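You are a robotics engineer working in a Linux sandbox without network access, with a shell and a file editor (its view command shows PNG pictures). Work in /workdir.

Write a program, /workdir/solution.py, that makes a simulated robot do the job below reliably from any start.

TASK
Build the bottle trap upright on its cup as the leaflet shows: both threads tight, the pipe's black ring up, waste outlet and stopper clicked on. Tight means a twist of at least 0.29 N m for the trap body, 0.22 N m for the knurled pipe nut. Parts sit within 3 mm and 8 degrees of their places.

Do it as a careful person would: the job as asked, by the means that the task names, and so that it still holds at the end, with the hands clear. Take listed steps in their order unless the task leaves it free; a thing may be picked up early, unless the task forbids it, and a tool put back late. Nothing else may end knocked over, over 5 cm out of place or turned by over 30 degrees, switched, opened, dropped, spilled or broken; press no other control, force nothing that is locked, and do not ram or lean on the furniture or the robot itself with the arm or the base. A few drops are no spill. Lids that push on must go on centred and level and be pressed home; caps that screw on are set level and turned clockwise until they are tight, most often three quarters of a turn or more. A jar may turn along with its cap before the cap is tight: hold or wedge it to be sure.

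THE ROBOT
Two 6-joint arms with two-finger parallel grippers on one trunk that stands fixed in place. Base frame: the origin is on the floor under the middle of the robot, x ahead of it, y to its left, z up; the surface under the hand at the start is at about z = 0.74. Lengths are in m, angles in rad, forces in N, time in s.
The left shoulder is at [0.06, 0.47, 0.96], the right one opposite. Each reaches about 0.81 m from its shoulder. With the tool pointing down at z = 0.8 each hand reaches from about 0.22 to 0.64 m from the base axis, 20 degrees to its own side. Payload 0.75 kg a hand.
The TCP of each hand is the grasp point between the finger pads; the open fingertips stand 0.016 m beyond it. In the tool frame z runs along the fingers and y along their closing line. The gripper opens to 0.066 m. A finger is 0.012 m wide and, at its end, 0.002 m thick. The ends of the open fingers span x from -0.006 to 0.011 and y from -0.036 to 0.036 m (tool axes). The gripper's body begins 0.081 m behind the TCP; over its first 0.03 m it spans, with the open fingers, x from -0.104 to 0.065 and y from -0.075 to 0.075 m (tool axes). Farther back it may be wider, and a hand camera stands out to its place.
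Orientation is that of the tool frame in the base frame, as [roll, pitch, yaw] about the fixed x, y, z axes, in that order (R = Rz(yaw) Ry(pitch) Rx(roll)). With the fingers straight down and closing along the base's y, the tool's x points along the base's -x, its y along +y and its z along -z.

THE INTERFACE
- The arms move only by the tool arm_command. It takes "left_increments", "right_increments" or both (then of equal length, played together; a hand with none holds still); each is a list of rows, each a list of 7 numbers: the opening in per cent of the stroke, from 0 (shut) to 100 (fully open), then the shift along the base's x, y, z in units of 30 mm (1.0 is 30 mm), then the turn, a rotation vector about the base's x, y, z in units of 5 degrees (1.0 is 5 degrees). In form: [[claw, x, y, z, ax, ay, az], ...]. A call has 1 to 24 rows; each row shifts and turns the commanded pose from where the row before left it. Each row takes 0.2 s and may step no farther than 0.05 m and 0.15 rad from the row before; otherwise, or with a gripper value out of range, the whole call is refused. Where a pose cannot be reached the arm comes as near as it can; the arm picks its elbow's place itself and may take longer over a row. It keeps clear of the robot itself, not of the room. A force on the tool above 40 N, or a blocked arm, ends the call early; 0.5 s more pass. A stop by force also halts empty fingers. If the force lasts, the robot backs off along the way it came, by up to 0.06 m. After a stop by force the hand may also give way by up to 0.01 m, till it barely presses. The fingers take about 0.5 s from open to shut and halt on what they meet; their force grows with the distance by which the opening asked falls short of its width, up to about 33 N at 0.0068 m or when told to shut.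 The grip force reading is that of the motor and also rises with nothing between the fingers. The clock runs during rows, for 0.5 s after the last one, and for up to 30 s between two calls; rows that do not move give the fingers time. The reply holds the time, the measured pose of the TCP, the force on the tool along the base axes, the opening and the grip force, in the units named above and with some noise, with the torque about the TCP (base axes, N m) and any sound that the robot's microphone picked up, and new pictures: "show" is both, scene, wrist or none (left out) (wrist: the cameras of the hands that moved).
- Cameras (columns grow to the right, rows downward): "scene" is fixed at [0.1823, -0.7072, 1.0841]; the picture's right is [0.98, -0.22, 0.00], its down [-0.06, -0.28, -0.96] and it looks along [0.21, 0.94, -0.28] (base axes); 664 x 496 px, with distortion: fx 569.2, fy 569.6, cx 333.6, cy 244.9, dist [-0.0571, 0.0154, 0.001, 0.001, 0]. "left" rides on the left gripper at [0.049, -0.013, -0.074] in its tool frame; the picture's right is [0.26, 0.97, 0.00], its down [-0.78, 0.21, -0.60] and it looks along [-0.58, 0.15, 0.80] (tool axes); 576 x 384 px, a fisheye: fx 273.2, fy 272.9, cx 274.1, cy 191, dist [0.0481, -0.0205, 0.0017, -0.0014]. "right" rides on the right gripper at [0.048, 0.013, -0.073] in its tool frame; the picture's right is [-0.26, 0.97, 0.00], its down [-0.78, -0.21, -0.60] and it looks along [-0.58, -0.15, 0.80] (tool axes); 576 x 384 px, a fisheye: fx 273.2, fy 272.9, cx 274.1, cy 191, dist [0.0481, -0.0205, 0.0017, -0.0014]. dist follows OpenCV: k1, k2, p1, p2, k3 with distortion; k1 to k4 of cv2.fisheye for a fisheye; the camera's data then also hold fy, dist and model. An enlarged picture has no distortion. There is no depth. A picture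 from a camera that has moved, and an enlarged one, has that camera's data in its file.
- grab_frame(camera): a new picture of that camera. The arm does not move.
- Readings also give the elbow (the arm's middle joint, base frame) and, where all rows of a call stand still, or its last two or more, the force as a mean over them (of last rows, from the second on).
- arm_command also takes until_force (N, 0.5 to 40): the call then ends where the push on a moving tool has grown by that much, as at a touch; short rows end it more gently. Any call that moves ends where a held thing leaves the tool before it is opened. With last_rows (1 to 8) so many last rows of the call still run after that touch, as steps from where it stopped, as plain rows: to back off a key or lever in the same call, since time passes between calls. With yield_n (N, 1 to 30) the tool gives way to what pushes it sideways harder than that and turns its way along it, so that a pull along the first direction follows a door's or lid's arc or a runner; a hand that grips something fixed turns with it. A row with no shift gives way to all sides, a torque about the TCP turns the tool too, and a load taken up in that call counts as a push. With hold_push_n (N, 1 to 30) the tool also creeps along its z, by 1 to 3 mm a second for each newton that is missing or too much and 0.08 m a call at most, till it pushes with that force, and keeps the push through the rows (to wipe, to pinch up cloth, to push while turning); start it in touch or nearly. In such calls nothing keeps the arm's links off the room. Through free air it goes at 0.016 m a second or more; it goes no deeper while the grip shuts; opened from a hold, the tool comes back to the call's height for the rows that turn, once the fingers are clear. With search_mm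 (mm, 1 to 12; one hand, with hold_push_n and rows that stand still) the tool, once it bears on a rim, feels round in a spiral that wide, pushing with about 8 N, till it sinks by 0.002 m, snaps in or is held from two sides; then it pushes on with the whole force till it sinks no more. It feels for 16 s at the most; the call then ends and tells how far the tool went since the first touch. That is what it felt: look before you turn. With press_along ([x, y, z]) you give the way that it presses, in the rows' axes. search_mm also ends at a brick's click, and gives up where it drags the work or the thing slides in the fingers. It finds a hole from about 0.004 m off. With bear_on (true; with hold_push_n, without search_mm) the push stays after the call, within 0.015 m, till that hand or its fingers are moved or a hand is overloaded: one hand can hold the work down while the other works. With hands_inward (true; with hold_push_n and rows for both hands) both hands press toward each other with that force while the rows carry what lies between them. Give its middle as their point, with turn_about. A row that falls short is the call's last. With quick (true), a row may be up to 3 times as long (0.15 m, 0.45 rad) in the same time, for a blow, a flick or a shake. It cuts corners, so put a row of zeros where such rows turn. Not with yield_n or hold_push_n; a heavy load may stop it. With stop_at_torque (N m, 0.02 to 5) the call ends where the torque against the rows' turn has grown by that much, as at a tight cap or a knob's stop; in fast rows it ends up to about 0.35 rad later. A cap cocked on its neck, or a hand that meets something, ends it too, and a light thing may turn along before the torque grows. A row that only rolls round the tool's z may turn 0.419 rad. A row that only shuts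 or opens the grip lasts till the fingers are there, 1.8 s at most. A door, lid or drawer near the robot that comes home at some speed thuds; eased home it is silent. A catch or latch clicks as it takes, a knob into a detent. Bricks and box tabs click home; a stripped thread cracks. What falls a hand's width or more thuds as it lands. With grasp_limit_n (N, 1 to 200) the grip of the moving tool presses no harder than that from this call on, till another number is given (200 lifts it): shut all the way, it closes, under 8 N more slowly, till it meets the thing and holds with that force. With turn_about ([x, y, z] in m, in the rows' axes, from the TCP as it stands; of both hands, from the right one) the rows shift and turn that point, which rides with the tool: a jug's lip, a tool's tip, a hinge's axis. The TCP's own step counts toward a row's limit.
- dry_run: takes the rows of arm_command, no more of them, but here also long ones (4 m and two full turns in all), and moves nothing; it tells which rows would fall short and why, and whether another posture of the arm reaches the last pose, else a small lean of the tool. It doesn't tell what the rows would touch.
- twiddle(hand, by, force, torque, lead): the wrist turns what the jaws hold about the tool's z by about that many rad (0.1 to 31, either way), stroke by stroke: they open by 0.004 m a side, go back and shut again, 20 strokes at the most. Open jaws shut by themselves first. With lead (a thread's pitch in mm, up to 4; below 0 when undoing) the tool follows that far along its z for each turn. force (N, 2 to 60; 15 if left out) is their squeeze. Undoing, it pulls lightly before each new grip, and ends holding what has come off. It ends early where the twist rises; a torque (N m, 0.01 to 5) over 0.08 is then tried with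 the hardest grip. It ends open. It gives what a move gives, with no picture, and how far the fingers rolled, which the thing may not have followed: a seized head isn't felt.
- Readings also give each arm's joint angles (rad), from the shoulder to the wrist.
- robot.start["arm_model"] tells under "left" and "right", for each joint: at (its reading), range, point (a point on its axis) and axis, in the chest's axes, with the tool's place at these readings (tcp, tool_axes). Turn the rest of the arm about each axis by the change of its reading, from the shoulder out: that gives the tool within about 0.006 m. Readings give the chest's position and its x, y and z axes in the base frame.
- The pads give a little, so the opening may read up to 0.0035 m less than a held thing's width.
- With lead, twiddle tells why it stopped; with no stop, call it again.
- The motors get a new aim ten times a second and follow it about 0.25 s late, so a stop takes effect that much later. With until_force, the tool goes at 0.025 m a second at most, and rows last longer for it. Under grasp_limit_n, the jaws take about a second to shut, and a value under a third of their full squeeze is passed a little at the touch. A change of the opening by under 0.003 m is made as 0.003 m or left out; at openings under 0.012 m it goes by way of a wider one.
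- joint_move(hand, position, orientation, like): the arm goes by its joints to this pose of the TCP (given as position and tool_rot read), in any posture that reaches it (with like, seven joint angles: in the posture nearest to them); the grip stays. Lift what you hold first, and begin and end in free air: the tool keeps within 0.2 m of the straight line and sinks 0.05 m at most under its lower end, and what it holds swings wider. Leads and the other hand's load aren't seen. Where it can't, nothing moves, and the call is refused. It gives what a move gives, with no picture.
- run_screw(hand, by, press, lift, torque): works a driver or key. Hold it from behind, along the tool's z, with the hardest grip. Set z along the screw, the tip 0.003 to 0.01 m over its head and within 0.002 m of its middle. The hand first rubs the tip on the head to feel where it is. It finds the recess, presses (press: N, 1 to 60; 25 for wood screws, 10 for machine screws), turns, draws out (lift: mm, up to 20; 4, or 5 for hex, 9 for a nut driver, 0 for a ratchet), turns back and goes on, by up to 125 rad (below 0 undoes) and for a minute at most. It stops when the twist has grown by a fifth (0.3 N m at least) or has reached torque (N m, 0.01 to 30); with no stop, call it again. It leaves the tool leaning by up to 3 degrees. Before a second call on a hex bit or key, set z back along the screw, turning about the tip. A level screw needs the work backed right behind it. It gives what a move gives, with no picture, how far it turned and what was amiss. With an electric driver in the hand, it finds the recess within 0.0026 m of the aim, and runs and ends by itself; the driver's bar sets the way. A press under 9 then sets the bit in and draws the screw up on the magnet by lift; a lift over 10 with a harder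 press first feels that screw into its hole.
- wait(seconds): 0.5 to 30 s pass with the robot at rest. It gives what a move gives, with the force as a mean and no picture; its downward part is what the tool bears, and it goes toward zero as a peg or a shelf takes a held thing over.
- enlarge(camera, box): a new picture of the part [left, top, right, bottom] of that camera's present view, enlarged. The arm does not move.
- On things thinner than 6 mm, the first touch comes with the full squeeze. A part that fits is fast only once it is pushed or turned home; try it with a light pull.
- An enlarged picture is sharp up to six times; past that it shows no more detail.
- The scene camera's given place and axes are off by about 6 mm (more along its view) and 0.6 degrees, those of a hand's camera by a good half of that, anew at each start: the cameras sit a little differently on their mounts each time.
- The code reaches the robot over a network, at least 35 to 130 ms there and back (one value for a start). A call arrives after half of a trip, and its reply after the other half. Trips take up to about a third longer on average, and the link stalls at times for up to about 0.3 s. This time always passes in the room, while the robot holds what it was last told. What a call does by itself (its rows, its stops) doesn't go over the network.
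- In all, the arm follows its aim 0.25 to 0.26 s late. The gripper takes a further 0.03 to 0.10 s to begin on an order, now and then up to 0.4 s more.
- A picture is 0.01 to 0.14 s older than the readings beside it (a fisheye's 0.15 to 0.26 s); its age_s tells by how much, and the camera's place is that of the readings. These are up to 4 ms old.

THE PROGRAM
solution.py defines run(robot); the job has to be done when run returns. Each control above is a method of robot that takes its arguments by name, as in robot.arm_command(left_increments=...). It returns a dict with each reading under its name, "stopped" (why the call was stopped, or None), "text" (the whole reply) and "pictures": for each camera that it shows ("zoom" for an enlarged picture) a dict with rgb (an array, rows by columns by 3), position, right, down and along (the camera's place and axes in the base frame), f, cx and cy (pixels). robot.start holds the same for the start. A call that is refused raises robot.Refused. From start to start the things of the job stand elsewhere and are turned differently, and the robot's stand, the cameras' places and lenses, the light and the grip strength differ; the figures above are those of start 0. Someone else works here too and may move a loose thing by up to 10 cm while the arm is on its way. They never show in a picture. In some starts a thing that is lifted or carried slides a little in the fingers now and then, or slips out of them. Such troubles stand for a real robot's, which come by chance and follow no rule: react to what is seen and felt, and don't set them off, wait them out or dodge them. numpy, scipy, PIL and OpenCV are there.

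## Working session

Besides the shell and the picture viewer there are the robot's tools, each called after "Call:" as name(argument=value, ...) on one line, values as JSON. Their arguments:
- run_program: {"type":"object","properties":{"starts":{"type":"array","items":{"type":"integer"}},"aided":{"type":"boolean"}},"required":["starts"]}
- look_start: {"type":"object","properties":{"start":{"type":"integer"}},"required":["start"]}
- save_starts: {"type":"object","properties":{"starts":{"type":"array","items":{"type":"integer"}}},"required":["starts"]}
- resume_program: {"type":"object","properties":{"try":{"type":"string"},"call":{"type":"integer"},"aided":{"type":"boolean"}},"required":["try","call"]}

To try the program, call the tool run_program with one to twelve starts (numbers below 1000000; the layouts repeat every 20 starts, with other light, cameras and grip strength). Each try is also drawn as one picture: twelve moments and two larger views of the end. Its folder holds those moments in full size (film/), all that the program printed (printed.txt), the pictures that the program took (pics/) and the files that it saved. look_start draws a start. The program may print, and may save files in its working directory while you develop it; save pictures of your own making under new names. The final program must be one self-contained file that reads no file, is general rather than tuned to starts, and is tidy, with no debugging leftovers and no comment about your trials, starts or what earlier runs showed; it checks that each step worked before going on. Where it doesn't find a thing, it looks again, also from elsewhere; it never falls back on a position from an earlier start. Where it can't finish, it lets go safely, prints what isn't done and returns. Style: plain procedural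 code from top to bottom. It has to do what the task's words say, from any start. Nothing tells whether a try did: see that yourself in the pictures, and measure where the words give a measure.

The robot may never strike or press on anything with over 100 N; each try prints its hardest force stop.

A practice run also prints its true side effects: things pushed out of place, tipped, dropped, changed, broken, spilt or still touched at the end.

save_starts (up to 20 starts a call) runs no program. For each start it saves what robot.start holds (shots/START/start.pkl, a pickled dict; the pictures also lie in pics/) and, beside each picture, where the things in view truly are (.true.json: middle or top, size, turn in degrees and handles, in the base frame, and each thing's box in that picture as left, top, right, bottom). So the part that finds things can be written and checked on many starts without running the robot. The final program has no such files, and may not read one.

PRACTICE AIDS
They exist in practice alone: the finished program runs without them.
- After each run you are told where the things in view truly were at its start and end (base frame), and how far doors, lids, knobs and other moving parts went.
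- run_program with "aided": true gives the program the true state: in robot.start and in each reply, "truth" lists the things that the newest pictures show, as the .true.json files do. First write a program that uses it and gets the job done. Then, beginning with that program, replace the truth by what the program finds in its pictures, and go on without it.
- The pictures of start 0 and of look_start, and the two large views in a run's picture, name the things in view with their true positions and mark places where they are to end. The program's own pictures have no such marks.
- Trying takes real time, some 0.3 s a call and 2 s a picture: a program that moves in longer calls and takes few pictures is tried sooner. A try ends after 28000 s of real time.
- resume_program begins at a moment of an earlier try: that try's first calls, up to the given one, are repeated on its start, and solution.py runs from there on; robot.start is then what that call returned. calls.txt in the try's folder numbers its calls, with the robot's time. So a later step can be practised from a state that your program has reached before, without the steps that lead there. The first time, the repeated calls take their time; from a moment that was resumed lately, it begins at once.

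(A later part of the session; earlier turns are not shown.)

```bash
cd /workdir && cat dev/p3_vis.py
```

```text
# Corners of a finger in tool axes, y counted from its side of the gap.
FINGER = np.array([[x, y, z] for z, xs, ys in ((16, (-1.5, 8.3), (0, 1.9)), (-14, (-12, 14.4), (2.9, 15)), (-45, (-23, 28), (5.9, 29)), (-85, (-25, 25), (9, 30))) for x in xs for y in ys]) / 1000
FINGER_FACES = np.unique(ConvexHull(FINGER).equations.round(6), axis=0)
FINGER_EDGES = ((3, 7), (2, 0), (0, 4))


def unit(vector):
    return np.asarray(vector, float) / np.linalg.norm(vector)


def heading(angle):
    return np.array([math.cos(angle), math.sin(angle), 0.0])


def turn(vector):
    return Rotation.from_rotvec(vector).as_matrix()


def turn_between(a, b):
    return Rotation.from_matrix(b @ a.T).as_rotvec()


def nearest_rotation(matrix):
    u, _, vt = np.linalg.svd(matrix)
    return u @ vt


def across(axis, hint):
    first = hint - axis * (hint @ axis)
    first = unit(first if np.linalg.norm(first) > 1e-9 else np.cross(axis, [0.6, 0.8, 0.0]))
    return first, np.cross(axis, first)


def project(view, points):
    local = (np.asarray(points) - view["at"]) @ view["axes"]
    x, y, z = local[..., 0], local[..., 1], local[..., 2]
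    if view.get("model") == "fisheye":
        radius = np.hypot(x, y) + 1e-12
        angle = np.arctan2(radius, z)
        k, a2 = view["dist"], angle * angle
        scale = angle * (1 + a2 * (k[0] + a2 * (k[1] + a2 * (k[2] + a2 * k[3])))) / radius
    else:
        scale = 1 / np.maximum(z, 1e-4)
    return np.stack([view["cx"] + view["f"] * scale * x, view["cy"] + view.get("fy", view["f"]) * scale * y], -1)


def make_view(picture, at, axes, fingers=()):
    smooth = cv2.GaussianBlur(np.sqrt(picture["rgb"].astype(np.float32) + 8) * 16, (0, 0), 0.9)
    return {**picture, "at": at, "axes": axes, "fingers": fingers, "smooth": smooth}


def inside(view, pixels, margin=4):
    height, width = view["rgb"].shape[:2]
    return (pixels[..., 0] > margin) & (pixels[..., 0] < width - margin) & (pixels[..., 1] > margin) & (pixels[..., 1] < height - margin)


def behind_fingers(view, points):
    hit = np.zeros(len(points), bool)
    for origin, axes in view["fingers"]:
        normals = FINGER_FACES[:, :3] @ axes.T
        start = normals @ (view["at"] - origin) + FINGER_FACES[:, 3] - 0.0007
        rate = (points - view["at"]) @ normals.T
        crossing = -start / np.where(np.abs(rate) < 1e-12, 1e-12, rate)
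        enter, leave = np.where(rate < 0, crossing, 0).max(1), np.where(rate >= 0, crossing, 1).min(1)
        hit |= enter < np.minimum(leave, 1)
    return hit


def behind_part(name, base, axis, eye, points):
    """Which points a turned part hides from the eye."""
    profile = PROFILES[name]
    start, ray = points - base, eye - points
    z0, dz = start @ axis, ray @ axis
    a = (ray * ray).sum(1) - dz * dz
    b = (start * ray).sum(1) - z0 * dz
    c = (start * start).sum(1) - z0 * z0
    r1, z1 = profile[:, :1], profile[:, 1:]
    r2, z2 = np.roll(r1, -1, 0), np.roll(z1, -1, 0)
    rise = np.where(np.abs(z2 - z1) < 2e-6, 2e-6, z2 - z1)
    slope = (r2 - r1) / rise
    r0, dr = r1 + slope * (z0 - z1), slope * dz
    qa, qb, qc = a - dr * dr, b - r0 * dr, c - r0 * r0
    disc = qb * qb - qa * qc
    root = np.sqrt(np.maximum(disc, 0))
    hit = np.zeros(len(points), bool)
    for sign in (-1, 1):
        t = (-qb + sign * root) / np.where(np.abs(qa) < 1e-14, 1e-14, qa)
        share = (z0 + t * dz - z1) / rise
        hit |= ((disc > 0) & (t > 0) & (t < 1) & (share >= 0) & (share <= 1)).any(0)
    return hit


def part_edges(name, base, axis, eye, spacing):
    """Points and tangents on the rims and the silhouette of a turned part."""
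    profile = PROFILES[name]
    e1, e2 = across(axis, eye - base)
    far, high = (eye - base) @ e1, (eye - base) @ axis
    step = np.roll(profile, -1, 0) - profile
    normal = np.stack([step[:, 1], -step[:, 0]], 1) / np.linalg.norm(step, axis=1)[:, None]
    rows = [np.zeros((0, 10))]
    for i, (_, _, marks) in enumerate(SECTIONS[name]):
        (r, z), (nr, nz) = profile[i], normal[i]
        if "R" in marks:
            count = max(16, int(2 * math.pi * r / spacing))
            phi = (np.arange(count) + 0.5) * 2 * math.pi / count
            rows.append(np.stack(np.broadcast_arrays(phi, r, z, *unit(normal[i] + normal[i - 1]), 1.0, 0.0, 0.0, i, 0.0), 1))
        if "S" in marks and abs(cosine := (r - nz * (high - z) / nr) / max(far, 1e-6)) < 0.97:
            length = np.linalg.norm(step[i])
            count = max(1, int(length / spacing))
            share = np.tile((np.arange(count) + 0.5) / count, 2)
            phi = np.repeat([1, -1], count) * math.acos(cosine)
            rows.append(np.stack(np.broadcast_arrays(phi, r + share * step[i, 0], z + share * step[i, 1], nr, nz, 0.0, *step[i] / length, i, share), 1))
    phi, r, z, nr, nz, tphi, tr, tz, corner, share = np.vstack(rows).T[:, :, None]
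    radial = np.cos(phi) * e1 + np.sin(phi) * e2
    return base + r * radial + z * axis, tphi * np.cross(axis, radial) + tr * radial + tz * axis, nr * radial + nz * axis, np.hstack([corner, share, radial])


def solids(thing):
    """The turned solids of a thing: name, foot and axis of each."""
    found = [(name, thing["base"] + height * thing["axis"], thing["axis"]) for name, height in thing["parts"].items()]
    if "body" in thing["parts"] and thing.get("spout") is not None:
        found.append(("spout", thing["base"] + (thing["parts"]["body"] + SPOUT_HEIGHT) * thing["axis"], across(thing["axis"], thing["spout"])[0]))
    return found


def in_sight(view, points, things):
    seen = inside(view, project(view, points)) & ~behind_fingers(view, points)
    for thing in things:
        for solid in solids(thing):
            seen[seen] = ~behind_part(*solid, view["at"], points[seen])
    return seen


def outline(view, thing, spacing, others=()):
    """The edge points of a thing that the camera sees, with their tangents."""
    points, tangents, outward, _ = map(np.vstack, zip(*(part_edges(*solid, view["at"], spacing) for solid in solids(thing))))
    seen = in_sight(view, points + 1e-4 * outward, [thing, *others])
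    return points[seen], tangents[seen]


def edge_normals(view, points, tangents):
    pixels = project(view, points)
    along = project(view, points + 1e-4 * tangents) - pixels
    along /= np.linalg.norm(along, axis=-1)[..., None] + 1e-12
    return pixels, np.stack([-along[..., 1], along[..., 0]], -1)


def find_edges(view, pixels, normals, reach):
    """Offsets and strengths of the strongest edges on the normal through each pixel."""
    offsets = np.arange(-reach - 2, reach + 3, dtype=float)
    line = 0
    for side in (-2, 0, 2):
        at = (pixels + side * normals[:, ::-1] * [1, -1])[:, None] + offsets[:, None] * normals[:, None]
        line = line + cv2.remap(view["smooth"], at.astype(np.float32), None, cv2.INTER_LINEAR, borderMode=cv2.BORDER_REPLICATE) / 3
    slope = np.linalg.norm(line[:, 2:] - line[:, :-2], axis=2) / 2
    before, here, after = slope[:, :-2], slope[:, 1:-1], slope[:, 2:]
    peak = np.where((here > before) & (here >= after), here, 0)
    shift = offsets[2:-2] + np.clip(0.5 * (before - after) / np.minimum(before - 2 * here + after, -1e-9), -0.5, 0.5)
    best = np.argsort(-peak, 1)[:, :5]
    peak = np.take_along_axis(peak, best, 1)
    return np.take_along_axis(shift, best, 1), peak ** 2 / (peak ** 2 + 1.5 ** 2)


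def edge_field(view, blur):
    """Smoothed edge direction of each pixel as a double-angle vector."""
    gx = cv2.Sobel(view["smooth"], cv2.CV_32F, 1, 0) / 8
    gy = cv2.Sobel(view["smooth"], cv2.CV_32F, 0, 1) / 8
    xx, yy, xy = (gx * gx).sum(2), (gy * gy).sum(2), (gx * gy).sum(2)
    return cv2.GaussianBlur(np.dstack([xx - yy, 2 * xy]) / (xx + yy + 14)[..., None], (0, 0), blur)


def edge_score(field, pixels, normals):
    value = cv2.remap(field, pixels.astype(np.float32), None, cv2.INTER_LINEAR)
    nx, ny = normals[..., 0], normals[..., 1]
    return (value[..., 0] * (nx * nx - ny * ny) + value[..., 1] * 2 * nx * ny).mean(-1)


def snap(view, points, tangents, centre, blur, stiffness, pull):
    """The shift and turn about centre that lay model edges on the picture's edges, and the share that match."""
    pixels, normals = edge_normals(view, points, tangents)
    offsets, strengths = find_edges(view, pixels, normals, int(3 * blur + 2))
    slope = np.stack([((project(view, points + 1e-5 * e) - pixels) * normals).sum(1) / 1e-5 for e in np.eye(3)], 1)
    jacobian = np.hstack([slope, np.cross(points - centre, slope)])
    move = np.zeros(6)
    for _ in range(6):
        belief = strengths * np.exp(-0.5 * ((offsets - (jacobian @ move)[:, None]) / blur) ** 2)
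        belief /= (belief.sum(1)[:, None] + 0.15) * blur ** 2
        move = np.linalg.solve(jacobian.T @ (belief.sum(1)[:, None] * jacobian) + np.diag(stiffness), jacobian.T @ (belief * offsets).sum(1) + stiffness * pull)
    return move, (strengths * np.exp(-0.5 * ((offsets - (jacobian @ move)[:, None]) / 1.2) ** 2)).max(1).mean()


def height_of(thing):
    return max(height + EXTENTS[name][1] for name, height in thing["parts"].items())


def refine(view, thing, others=(), blurs=(5, 3, 2, 1.3, 1, 1), lean=0.05, upright=None):
    thing, upright = {**thing, "match": 0.0}, thing["axis"] if upright is None else upright
    stiffness = np.array([1e4, 1e4, 1e4, *[10 / lean ** 2] * 3])
    for blur in blurs:
        points, tangents = outline(view, thing, 0.001, others)
        if len(points) < 30:
            return {**thing, "match": 0.0}
        centre = points.mean(0)
        move, thing["match"] = snap(view, points, tangents, centre, blur, stiffness, np.r_[0, 0, 0, np.cross(thing["axis"], upright)])
        thing["base"], thing["axis"] = centre + move[:3] + turn(move[3:]) @ (thing["base"] - centre), turn(move[3:]) @ thing["axis"]
    return thing


def find_spout(view, thing, others=()):
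    """The way in which the picture best shows the spout of a thing's body pointing."""
    field = edge_field(view, 0.0008 * view["f"] / np.linalg.norm(thing["base"] - view["at"]))
    e1, e2 = across(thing["axis"], view["at"] - thing["base"])

    def merit(way):
        trial = {**thing, "spout": way}
        points, tangents, outward, _ = part_edges(*solids(trial)[-1], view["at"], 0.002)
        seen = in_sight(view, points + 1e-4 * outward, [trial, *others])
        return (edge_score(field, *edge_normals(view, points[None, seen], tangents[seen]))[0] - 0.15) * seen.sum() if seen.any() else 0

    return max((math.cos(angle) * e1 + math.sin(angle) * e2 for angle in np.arange(0, 2 * math.pi, 0.04)), key=merit)


def fit(view, thing, others=(), span=0.012, depth=0.012, lean=0.05):
    """The place and axis near the given ones at which a thing best matches the picture."""
    thing = {**thing, "spout": None}
    points, tangents = outline(view, thing, 0.003, others)
    if len(points) < 10:
        return {**thing, "match": 0.0}
    ray = points.mean(0) - view["at"]
    e1, e2 = across(unit(ray), view["axes"][:, 0])
    field = edge_field(view, max(1, 0.0006 * view["f"] / np.linalg.norm(ray)))
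    grid = np.arange(-span, span + 1e-9, 0.001)
    plane = (grid[:, None, None] * e1 + grid[:, None] * e2).reshape(-1, 3)
    starts = []
    for deep in np.linspace(-depth, depth, 2 * math.ceil(depth / 0.004) + 1):
        shifts = plane + deep * unit(ray)
        scores = edge_score(field, *edge_normals(view, points + shifts[:, None], tangents))
        starts.append((scores.max(), shifts[scores.argmax()]))
    starts.sort(key=lambda start: -start[0])
    found = max((refine(view, {**thing, "base": thing["base"] + shift}, others, lean=lean) for _, shift in starts[:4]), key=lambda found: found["match"])
    if "body" in thing["parts"] and found["match"] > 0.3:
        spouted = refine(view, {**found, "spout": find_spout(view, found, others)}, others, (3, 2, 1.3, 1), lean, thing["axis"])
        return max(found, spouted, key=lambda found: found["match"])
    return found


def find_mount(picture, at, axes, gap):
    """Where a hand's camera sits in tool axes, from the edges of the fingers in its picture."""
    view = make_view(picture, at, axes)
    share = np.linspace(0.08, 0.92, 16)[:, None]
    edges = [((FINGER[a] + [0, gap / 2, 0]) * [1, side, 1], (FINGER[b] - FINGER[a]) * [1, side, 1]) for side in (-1, 1) for a, b in FINGER_EDGES]
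    points = np.vstack([start + share * way for start, way in edges])
    tangents = np.repeat([unit(way) for _, way in edges], len(share), 0)
    grid = np.arange(-0.0105, 0.011, 0.00075)
    shifts = np.stack(np.meshgrid(grid, grid, grid), -1).reshape(-1, 3)
    view["at"] = at - shifts[edge_score(edge_field(view, 2.0), *edge_normals(view, points + shifts[:, None], tangents)).argmax()]
    for blur in (3, 2, 1, 1):
        seen = inside(view, project(view, points))
        move, match = snap(view, points[seen], tangents[seen], view["at"], blur, np.array([1e4] * 3 + [1e9] * 3), np.zeros(6))
        view["at"] = view["at"] - move[:3]
    return view["at"], match


def candidates(view, thing, spot):
    """The places on a thing's floor, round a spot, where its outline matches the picture best."""
    field = edge_field(view, 1.0)
    fine, coarse = np.arange(-0.019, 0.02, 0.002), np.arange(-0.28, 0.29, 0.04)
    shifts = np.stack(np.meshgrid(fine, fine, [0.0]), -1).reshape(-1, 3)
    cells = np.stack(np.meshgrid(spot[0] + coarse, spot[1] + coarse, thing["base"][2]), -1).reshape(-1, 3)
    cells = cells[(cells[:, 0] > 0.19) & (cells[:, 0] < 0.63)]
    scored = []
    for cell in cells[inside(view, project(view, cells + UP * height_of(thing) / 2))]:
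        points, tangents = outline({**view, "fingers": ()}, {**thing, "base": cell}, 0.004)
        if len(points) >= 15:
            scores = edge_score(field, project(view, points + shifts[:, None]), edge_normals(view, points, tangents)[1])
            if in_sight(view, points + shifts[scores.argmax()], []).mean() > 0.75:
                scored.append((scores.max(), cell + shifts[scores.argmax()]))
    places = []
    for score, place in sorted(scored, key=lambda pair: -pair[0]):
        if score > 0.28 and all(np.linalg.norm(place - other) > 0.02 for other in places):
            places.append(place)
    return places


def colour_fits(view, thing, others=()):
    """Whether a part has its own colour where the picture shows it."""
    name = next(iter(thing["parts"]))
    if name not in COLOURS:
        return True
    colour, circles = COLOURS[name]
    e1, e2 = across(thing["axis"], view["at"] - thing["base"])
    points = np.array([thing["base"] + (r * (math.cos(angle) * e1 + math.sin(angle) * e2) + z * thing["axis"]) / 1000 for r, z in circles for angle in np.arange(0, 6.28, 0.1)])
    points = points[in_sight(view, points, [thing, *others])]
    if len(points) < 5:
        return False
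    columns, rows = project(view, points).round().astype(int).T
    red, green, blue = np.median(view["rgb"][rows, columns], 0)
    return {"black": green < 0.55 * np.percentile(view["rgb"][..., 1], 80), "blue": blue > 1.1 * red, "green": green > 1.08 * max(red, blue)}[colour]


def find_tray(views, near):
    """The middle and the two level axes of the tray whose rim matches these pictures best."""
    grid, share = np.arange(-0.05, 0.051, 0.004), np.linspace(-0.85, 0.85, 12)[:, None]
    middles = np.stack(np.meshgrid(near[0] + grid, near[1] + grid, TRAY_RIM), -1).reshape(-1, 3)
    fields, found = [edge_field(view, 2.0) for view in views], []
    for angle in np.arange(0, math.pi, 0.035):
        axes = np.array([heading(angle), heading(angle + math.pi / 2)])
        halves = axes * TRAY_HALF[:, None]
        points = np.vstack([side * halves[k] + share * halves[1 - k] for k in (0, 1) for side in (-1, 1)])
        tangents = np.repeat(axes[::-1], 2 * len(share), 0)
        scores = sum(edge_score(field, project(view, middles[:, None] + points), edge_normals(view, middles.mean(0) + points, tangents)[1]) for view, field in zip(views, fields))
        found.append((scores.max(), middles[scores.argmax()], axes))
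    return max(found, key=lambda tray: tray[0])[1:]
```

```bash
cd /workdir && cat dev/p4_mot.py dev/p5_see.py
```

```text
def call(name, **arguments):
    reply = getattr(state["robot"], name)(**arguments)
    if "left_position" in reply:
        state["reading"] = reply
    if "snap" in str(reply.get("heard")):
        state["snapped"] = True
    return reply


def reading(hand, name):
    return state["reading"][hand + "_" + name]


def set_up_arm(hand):
    start = state["robot"].start
    model, chest, picture = start["arm_model"][hand], np.array(start["chest position"]), start["pictures"][hand]
    axes = np.delete(model["axis"], 2, 0)
    tool = Rotation.from_euler("xyz", start[hand + "_tool_rot"]).as_matrix()
    arms[hand] = {
        "home": np.delete(model["at"], 2), "range": np.delete(model["range"], 2, 0),
        "points": np.delete(model["point"], 2, 0) + chest, "axes": axes / np.linalg.norm(axes, axis=1)[:, None],
        "tcp": model["tcp"] + chest, "tool": nearest_rotation(np.transpose(model["tool_axes"])),
        "spin": np.sign(axes[5] @ model["tool_axes"][2]), "offset": np.zeros(6), "shift": np.zeros(3),
        "lag": np.r_[SAG, FRICTION], "doubt": np.diag([3e-3] * 6 + [1e-3] * 6) ** 2, "opening": WIDE, "held": None, "rows": 0,
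        "lens": {"size": picture["rgb"].shape[1::-1], **{key: picture[key] for key in ("model", "dist", "f", "fy", "cx", "cy")}},
        "eye": tool.T @ (np.array(picture["position"]) - start[hand + "_position"]),
        "eye_axes": nearest_rotation(tool.T @ np.transpose([picture["right"], picture["down"], picture["along"]])),
    }


def forward(hand, q):
    """Tool position, tool axes and Jacobian as the robot reckons them at these joint angles."""
    arm = arms[hand]
    rotation, shift, axes, points = np.eye(3), np.zeros(3), [], []
    for point, axis, step in zip(arm["points"], arm["axes"], turn(arm["axes"] * (q - arm["home"])[:, None])):
        axes.append(rotation @ axis)
        points.append(rotation @ point + shift)
        shift = shift + rotation @ (point - step @ point)
        rotation = rotation @ step
    tcp = rotation @ arm["tcp"] + shift
    return tcp, rotation @ arm["tool"], np.vstack([np.cross(axes, tcp - np.array(points)).T, np.transpose(axes)])


def joints(hand):
    """The joint readings, sharpened by the reading of the tool's pose."""
    q = np.delete(reading(hand, "joint angles"), 2)
    tcp, tool, jacobian = forward(hand, q)
    error = np.r_[reading(hand, "position") - tcp, turn_between(tool, Rotation.from_euler("xyz", reading(hand, "tool_rot")).as_matrix())]
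    weighted = jacobian.T * [16, 16, 16, 1, 1, 1]
    return q + np.linalg.solve(weighted @ jacobian + np.eye(6), weighted @ error)


def pose(hand, q=None, point=TCP):
    """Where a point of the tool truly is, the tool's true axes, and the Jacobian of that point."""
    tcp, tool, jacobian = forward(hand, (joints(hand) if q is None else q) + arms[hand]["offset"])
    jacobian[:3] += np.cross(jacobian[3:].T, tool @ point).T
    return tcp + arms[hand]["shift"] + tool @ point, tool, jacobian


def solve(hand, q, point, axis, goal, goal_axis=UP):
    """Joint angles that bring a point and an axis of the tool to their goals, the wrist's roll kept."""
    q = np.array(q, float)
    for _ in range(30):
        at, tool, jacobian = pose(hand, q, point)
        a = np.vstack([jacobian[:3, :5], 0.3 * np.cross(jacobian[3:, :5].T, tool @ axis).T])
        step = np.linalg.solve(a.T @ a + 1e-4 * np.eye(5), a.T @ np.r_[goal - at, 0.3 * (goal_axis - tool @ axis)])
        q[:5] += step * min(1, 0.4 / (np.abs(step).max() + 1e-12))
        q[2] = max(q[2], 0.2)
        if np.abs(step).max() < 3e-5:
            break
    return q


def lag_terms(hand, q, way):
    lever = np.ones(6)
    lever[1] = -forward(hand, q)[2][2, 1] / 0.45
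    return np.hstack([np.diag(lever), np.diag(-way * lever)])


def command_for(hand, q, way=np.zeros(6)):
    """The command under which the joints, moving this way, come to rest at q."""
    return q - lag_terms(hand, q, way) @ arms[hand]["lag"]


def anchor(hand):
    """Make the commanded pose known, which drifts over many rows, by a joint move to where the arm is."""
    q = command_for(hand, joints(hand))
    tcp, tool, _ = forward(hand, q)
    try:
        call("joint_move", hand=hand, position=tcp.tolist(), orientation=Rotation.from_matrix(tool).as_euler("xyz").tolist(), like=np.insert(q, 2, 0).tolist())
        arms[hand].update(command=q, rows=0)
    except state["robot"].Refused:
        arms[hand].setdefault("command", q)


def play(hand, commands):
    """Send commanded joint angles as rows of tool increments."""
    arm = arms[hand]
    claw = float(np.clip(arm["opening"] / WIDE * 100, 0, 100))
    rows, reached = [], []
    last = arm["command"]
    before = forward(hand, last)
    for command in commands:
        goal = forward(hand, command)
        count = int(max(np.linalg.norm(goal[0] - before[0]) / 0.04, np.linalg.norm(turn_between(before[1], goal[1])) / 0.14)) + 1
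        for k in range(1, count + 1):
            reached.append(last + (command - last) * k / count)
            after = forward(hand, reached[-1])
            rows.append([claw, *((after[0] - before[0]) / 0.03).tolist(), *(np.degrees(turn_between(before[1], after[1])) / 5).tolist()])
            before = after
        last = command
    arm["rows"] += len(rows)
    for first in range(0, len(rows), 24):
        reply = call("arm_command", **{hand + "_increments": rows[first:first + 24]}, show="none")
        arm["command"] = reached[min(first + 24, len(rows)) - 1]
        if reply["stopped"]:
            arm["command"] = joints(hand)
            raise RuntimeError(f"the {hand} arm was stopped: {reply['stopped']}")
        if "out of reach" in reply["text"]:
            anchor(hand)
            raise RuntimeError(f"the {hand} arm cannot reach its goal")


def follow(hand, path, learn=True):
    """Lead the joints along a path, commanding each ahead by its sag and friction, and learn these from where they land."""
    arm, begin, commands = arms[hand], joints(hand), []
    mark, way = begin, np.zeros(6)
    for q, ahead in zip(path, path[1:] + path[-1:]):
        moving = np.abs(ahead - mark) > 0.001
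        mark, way = np.where(moving, q, mark), np.where(moving, np.sign(ahead - mark), way)
        commands.append(command_for(hand, q, way))
    play(hand, commands + commands[-1:])
    now = joints(hand)
    moved = (way != 0) & (np.abs(now - begin) > 0.001)
    if learn and moved.any():
        jacobian = forward(hand, now)[2] / SCATTER[:, None]
        scatter = np.linalg.inv(jacobian.T @ jacobian + np.eye(6) / 0.03 ** 2)
        travel = np.abs(now - begin)[:5].max()
        arm["doubt"][:6, :6] += scatter * (0.05 + 4 * travel) + np.eye(6) * (0.006 * travel) ** 2
        arm["doubt"][6:, 6:] += np.eye(6) * (0.002 * travel) ** 2
        terms = lag_terms(hand, now, way)[moved]
        gain = arm["doubt"] @ terms.T @ np.linalg.inv(terms @ arm["doubt"] @ terms.T + scatter[moved][:, moved] + np.eye(moved.sum()) * 0.0007 ** 2)
        arm["lag"] += gain @ np.clip(now - path[-1], -0.02, 0.02)[moved]
        arm["doubt"] -= gain @ terms @ arm["doubt"]


def upright(tilt):
    """The vertical in tool axes when the fingers point outward by this angle."""
    return np.array([-math.sin(tilt), 0, -math.cos(tilt)])


def plan(hand, q, point, axis, goal, roll=None, speed=0.03):
    """Joint angles along a straight way of a point of the tool, starting and ending gently."""
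    at, tool, _ = pose(hand, q, point)
    swing = Rotation.align_vectors([UP], [tool @ axis])[0].as_rotvec()
    first_roll = q[5]
    spin = 0 if roll is None else roll * arms[hand]["spin"] - arms[hand]["offset"][5] - q[5]
    count = int(1.5 * max(np.linalg.norm(goal - at) / speed, np.linalg.norm(swing) / 0.1, abs(spin) / 0.13)) + 2
    path = []
    for share in np.arange(1, count + 1) / count:
        share = share * share * (3 - 2 * share)
        q = solve(hand, np.r_[q[:5], first_roll + share * spin], point, axis, at + share * (goal - at), turn(share * swing) @ tool @ axis)
        path.append(q)
    return path


def move(hand, point, axis, goal, roll=None, speed=0.03, learn=True):
    """Bring a point of the tool straight to its goal, with an axis of the tool upright."""
    follow(hand, plan(hand, joints(hand), point, axis, goal, roll, speed), learn)


def settle(hand, point, axis, goal, within=0.0012, within_height=0.0015, tries=3):
    """Correct the place of a point of the tool until it is near enough."""
    for _ in range(tries):
        error = goal - pose(hand, None, point)[0]
        if math.hypot(*error[:2]) < within and abs(error[2]) < within_height:
            break
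        move(hand, point, axis, goal, speed=0.008)
        if np.linalg.norm(goal - pose(hand, None, point)[0]) > max(0.005, 0.7 * np.linalg.norm(error)):
            raise RuntimeError(f"the {hand} hand is blocked")


def retreat(hand, distance):
    at, tool, _ = pose(hand)
    move(hand, TCP, tool.T @ UP, at - tool[:, 2] * distance, speed=0.02)


def set_grip(hand, opening):
    arms[hand]["opening"] = opening
    play(hand, [command_for(hand, joints(hand))] * 5)


def pushing(hand, q, force):
    """The command under which the tool, resting on something at q, presses straight down with this force."""
    at, tool, jacobian = pose(hand, q)
    down = solve(hand, q, TCP, tool.T @ UP, at - UP * 0.01) - q
    return command_for(hand, q, np.where(np.abs(down) > 0.003, np.sign(down), 0)) - force * jacobian[2] / STIFFNESS


def rolled(hand, command, angle):
    return command + np.r_[np.zeros(5), arms[hand]["spin"] * angle]


def other(hand):
    return HANDS[1 - HANDS.index(hand)]


def reach(hand, at):
    return np.linalg.norm(at[..., :2] - arms[hand]["points"][0, :2], axis=-1)


def outward(hand, at):
    return unit(np.r_[(at - arms[hand]["points"][0])[:2], 0])


def leaning(hand, at, tilt):
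    """The axes of a tool at this place whose fingers point down and, by this angle, away from the shoulder."""
    out = outward(hand, at)
    return np.transpose([-out * math.cos(tilt) - UP * math.sin(tilt), np.cross(UP, out), out * math.sin(tilt) - UP * math.cos(tilt)])


def hand_points(hand):
    """Points spread over a hand and what it holds, in tool axes."""
    fingers = np.vstack([FINGER, (FINGER[:-4] + FINGER[4:]) / 2]) + [0, reading(hand, "finger_gap") / 2, 0]
    points = [HAND_BODY, fingers, fingers * [1, -1, 1]]
    held = arms[hand]["held"]
    for name, base, axis in solids(held) if held else ():
        e1, e2 = across(axis, UP)
        radius, height = EXTENTS[name]
        points.append([base + z * axis + radius * (math.cos(angle) * e1 + math.sin(angle) * e2) for z in np.linspace(0, height, 4) for angle in np.arange(8) * math.pi / 4])
    return np.vstack(points)


def clearance(points, obstacles):
    """How far these points keep from the robot's trunk and from some things."""
    gaps = [np.linalg.norm(np.maximum(points[:, ::2] - TRUNK_EDGE, 0), axis=1).min()]
    for name, base, axis in (solid for thing in obstacles for solid in solids(thing)):
        radius, height = EXTENTS[name]
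        along = (points - base) @ axis
        sideways = np.linalg.norm(points - base - along[:, None] * axis, axis=1)
        gaps.append(np.hypot(np.maximum(sideways - radius, 0), np.maximum(np.abs(along - height / 2) - height / 2, 0)).min())
    return min(gaps)


def path_clearance(hand, path):
    """For each pose of a path, how far a hand keeps from the trunk and the things, and how far from the other hand."""
    at, tool, _ = pose(other(hand))
    theirs, own = at + hand_points(other(hand)) @ tool.T, hand_points(hand)
    gaps = []
    for q in path:
        at, tool, _ = pose(hand, q)
        points = at + own @ tool.T
        gaps.append((clearance(points, things.values()), cdist(points, theirs).min()))
    return np.array(gaps)


def travel(hand, point, axis, goal, roll=0.0):
    """Like move, but over whatever stands in the straight way; an idle hand that is in the way makes room."""
    if arms[hand]["rows"] > 80 and not arms[hand]["held"]:
        anchor(hand)
    q = joints(hand)
    at, tool, _ = pose(hand, q, point)
    ways = []
    for rise in (None, 0.0, 0.03, 0.06, 0.1, 0.15):
        path = [q]
        if rise is not None:
            top = max(at[2], goal[2]) + rise
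            path += plan(hand, q, point, tool.T @ UP, np.r_[at[:2], top])
            path += plan(hand, path[-1], point, axis, np.r_[goal[:2], top], roll)
        path += plan(hand, path[-1], point, axis, goal, roll)
        gaps = path_clearance(hand, path).min(1)
        ways.append((gaps.min(), path[1:]))
        if gaps.min() > min(0.02, 0.8 * gaps[0], 0.8 * gaps[-1]):
            break
    path = max(ways, key=lambda way: way[0])[1]
    if path_clearance(hand, path)[:, 1].min() < 0.015 and reading(other(hand), "grasp_force") < 5 and not is_parked(other(hand)):
        retreat(other(hand), 0.08)
        follow(other(hand), plan(other(hand), joints(other(hand)), TCP, upright(0.2), PARKING[other(hand)], 0.0))
    follow(hand, path)


def is_parked(hand):
    return np.linalg.norm(pose(hand)[0] - PARKING[hand]) < 0.02


def park(hand):
    arms[hand]["opening"] = WIDE
    if not is_parked(hand):
        travel(hand, TCP, upright(0.2), PARKING[hand])


def placed(thing, origin, axes):
    """A thing given in a frame, in the frame in which that one has this origin and these axes."""
    spout = thing.get("spout")
    return {**thing, "base": origin + axes @ thing["base"], "axis": axes @ thing["axis"], "spout": None if spout is None else axes @ spout}


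def in_tool(hand, thing):
    at, tool, _ = pose(hand)
    return placed(thing, -tool.T @ at, tool.T)


def in_room(hand, thing):
    return placed(thing, *pose(hand)[:2])


def standing(name, base):
    return {"parts": {name: 0.0}, "base": base, "axis": UP}


def hand_view(hand, picture, q=None):
    """A hand's picture with the true place of its camera and of the fingers that may hide something in it."""
    fingers = []
    for owner in (other(hand), hand):
        at, tool, _ = pose(owner, q if owner == hand else None)
        fingers += [(at + side * tool[:, 1] * reading(owner, "finger_gap") / 2, tool * [1, side, 1]) for side in (-1, 1)]
    return make_view(picture, at + tool @ arms[hand]["eye"], tool @ arms[hand]["eye_axes"], fingers)


def look_at(hand, centre, radius):
    """An enlarged view of a ball in the room from a hand's camera."""
    at, tool, _ = pose(hand)
    lens = {**arms[hand]["lens"], "at": at + tool @ arms[hand]["eye"], "axes": tool @ arms[hand]["eye_axes"]}
    half = int(np.clip(lens["f"] * math.atan(radius / np.linalg.norm(centre - lens["at"])), 40, 150))
    u, v = np.clip(project(lens, centre), half, np.array(lens["size"]) - half).astype(int).tolist()
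    return hand_view(hand, call("enlarge", camera=hand, box=[u - half, v - half, u + half, v + half])["pictures"]["zoom"])


def look(hand, thing, margin):
    height = height_of(thing)
    return look_at(hand, thing["base"] + thing["axis"] * height / 2, math.hypot(height / 2, 0.028) + margin)


def calibrate_mount(hand):
    picture = call("enlarge", camera=hand, box=[140, 60, 420, 340])["pictures"]["zoom"]
    eye, match = find_mount(picture, arms[hand]["eye"], arms[hand]["eye_axes"], reading(hand, "finger_gap"))
    if match > 0.7:
        arms[hand]["eye"] = eye
    return match > 0.7


def calibrate_joints():
    """Fit the offsets of the joint readings so that all sightings of standing parts agree, upright and at their heights."""
    marks = sorted({sighting["mark"] for sighting in sightings})
    spread = np.array(([0.03, 0.015, 0.015, 0.05, 0.04, 0.05] + [0.002] * 3) * 2)
    places = np.zeros((len(marks), 2))
    for round_ in range(4):
        rows = [np.eye(18, 18 + 2 * len(marks)) / spread[:, None]]
        errors = [-np.concatenate([arms[hand][key] for hand in HANDS for key in ("offset", "shift")]) / spread]
        for sighting in sightings:
            at, tool, jacobian = pose(sighting["hand"], sighting["q"], sighting["point"])
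            axis, first, mark = tool @ sighting["axis"], 9 * HANDS.index(sighting["hand"]), marks.index(sighting["mark"])
            row = np.zeros((5, 18 + 2 * len(marks)))
            row[:3, first:first + 9] = np.hstack([jacobian[:3], np.eye(3)])
            row[3:, first:first + 6] = np.cross(jacobian[3:].T, axis).T[:2]
            row[:2, 18 + 2 * mark:20 + 2 * mark] = -np.eye(2)
            error = (np.r_[places[mark], sighting["height"], 0, 0] - np.r_[at, axis[:2]]) / sighting["spread"]
            weight = 1 / np.sqrt(1 + (error / 2.5) ** 2) if round_ else np.ones(5)
            rows.append(row * (weight / sighting["spread"])[:, None])
            errors.append(error * weight)
        step = np.linalg.lstsq(np.vstack(rows), np.concatenate(errors), rcond=None)[0]
        places += step[18:].reshape(-1, 2)
        for hand, part in zip(HANDS, (step[:9], step[9:18])):
            arms[hand]["offset"] += part[:6]
            arms[hand]["shift"] += part[6:]


def note(hand, name, found, same):
    """Keep the place of a standing thing, and learn the arms' offsets from it; same tells that it has not moved since it was last noted."""
    local, height = in_tool(hand, found), height_of(found)
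    point = local["base"] + height * local["axis"]
    distance = np.linalg.norm(point - arms[hand]["eye"])
    mark = things[name]["seen"]["mark"] if same and "seen" in things[name] else len(sightings)
    sighting = {
        "hand": hand, "q": joints(hand), "local": local, "point": point, "axis": local["axis"], "mark": mark, "height": FLOORS[name] + height,
        "spread": np.array([0.0003 + 0.005 * distance] * 2 + [(0.0006 if name == "cup" else 0.0015) + 0.008 * distance] + [0.005 if height > 0.03 else 0.01] * 2),
    }
    things[name] = {"parts": found["parts"], "seen": sighting}
    if abs(found["base"][2] - FLOORS[name]) < 0.035:
        sightings.append(sighting)
        calibrate_joints()
    for thing in things.values():
        if "seen" in thing:
            now = placed(thing["seen"]["local"], *pose(thing["seen"]["hand"], thing["seen"]["q"])[:2])
            middle = height_of(thing) / 2
            thing.update(base=now["base"] + (now["axis"] - UP) * middle, axis=UP, spout=now["spout"])


def recognise(hand, name, guess, span, depth):
    """A thing as a hand's camera sees it near a guessed place, or None if it is not there."""
    view = look(hand, guess, span)
    neighbours = [thing for key, thing in things.items() if key != name and np.linalg.norm(thing["base"] - guess["base"]) < 0.12]
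    found = fit(view, guess, neighbours, span, depth, 0.015 if len(guess["parts"]) > 1 else 0.05)
    if len(guess["parts"]) > 1:
        return found if found["match"] > 0.45 else None
    if found["match"] < 0.58 or not colour_fits(view, found, neighbours):
        return None
    for rival in LOOKALIKES.get(name, ()):
        if found["match"] < 0.75 and fit(view, standing(rival, found["base"]), neighbours, 0.02, 0.02)["match"] > found["match"]:
            return None
    return found


def see(hand, name, span=0.012, still=0.01):
    """Look at a thing where it was last seen; gives how far off it is, or None if it is not there."""
    guess = things[name]
    found = recognise(hand, name, guess, span, min(span, 0.02))
    if found is None:
        return None
    off = np.linalg.norm(found["base"] - guess["base"])
    note(hand, name, found, off < still)
    return off


def overlook(hand, spot):
    """Take a hand to where its camera has a wide view round a spot on the table, and take a picture."""
    spot = np.r_[spot[:2], TABLE]
    back = np.clip(reach(hand, spot) - 0.25, -0.05, 0.17)
    travel(hand, TCP, upright(math.atan((back + 0.065) / 0.34) - 0.27), spot - outward(hand, spot) * back + UP * 0.28)
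    return call("grab_frame", camera=hand)["pictures"][hand]


def search(hand, picture, name, parts, spot):
    """Find a thing in a wide picture that a hand has just taken, and make sure of it by an enlarged one."""
    model = {"parts": parts, "base": UP * FLOORS[name], "axis": UP}
    taken = [thing["base"][:2] for key, thing in things.items() if key != name]
    free = [place for place in candidates(hand_view(hand, picture), model, spot) if all(np.linalg.norm(place[:2] - base) > 0.035 for base in taken)]
    for place in free[:3]:
        found = recognise(hand, name, {**model, "base": place}, 0.02, 0.024)
        if found is not None:
            note(hand, name, found, False)
            return True
    return False


def find_again(hand, name, parts, last):
    """Search for a thing that is not where it was, first round its last place."""
    things.pop(name, None)
    for spot in [last[:2] + step for step in ([0, 0], [-0.06, 0.08], [-0.06, -0.08], [0.08, 0])] + list(SURVEY[hand]):
        if reach(hand, np.array(spot)) < 0.76 and search(hand, overlook(hand, spot), name, parts, spot):
            return
    raise LookupError(f"the {name} is not to be found")


def survey():
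    """Find all parts and both trays, and tie the two arms together by the cup."""
    for hand in HANDS:
        names, shots = [name for name in GRIPS if GRIPS[name]["hand"] == hand], []
        for count, spot in enumerate(SURVEY[hand]):
            if count >= 2 and all(name in things for name in names):
                break
            shots.append((overlook(hand, spot), joints(hand)))
            for name in names:
                if name not in things:
                    search(hand, shots[-1][0], name, {name: 0.0}, spot)
                elif name != "cup" and count == 1 and in_sight(hand_view(hand, shots[-1][0]), things[name]["base"] + 0.03 * np.eye(3), []).all():
                    see(hand, name, 0.02, 0.03)
        missing = [name for name in names if name not in things]
        if missing:
            raise LookupError(f"the {missing[0]} is not to be found")
        state[hand + " shots"] = shots
    for hand in HANDS:
        overlook(hand, things["cup"]["base"])
    for hand in HANDS:
        if see(hand, "cup", 0.03, 0.05) is None:
            find_again(hand, "cup", {"cup": 0.0}, things["cup"]["base"])
    state["trays"] = [
        find_tray([hand_view(hand, *shot) for shot in state.pop(hand + " shots")], np.mean([things[name]["base"] for name in GRIPS if GRIPS[name]["hand"] == hand and name != "cup"], 0))
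        for hand in HANDS
    ]
    return True
```

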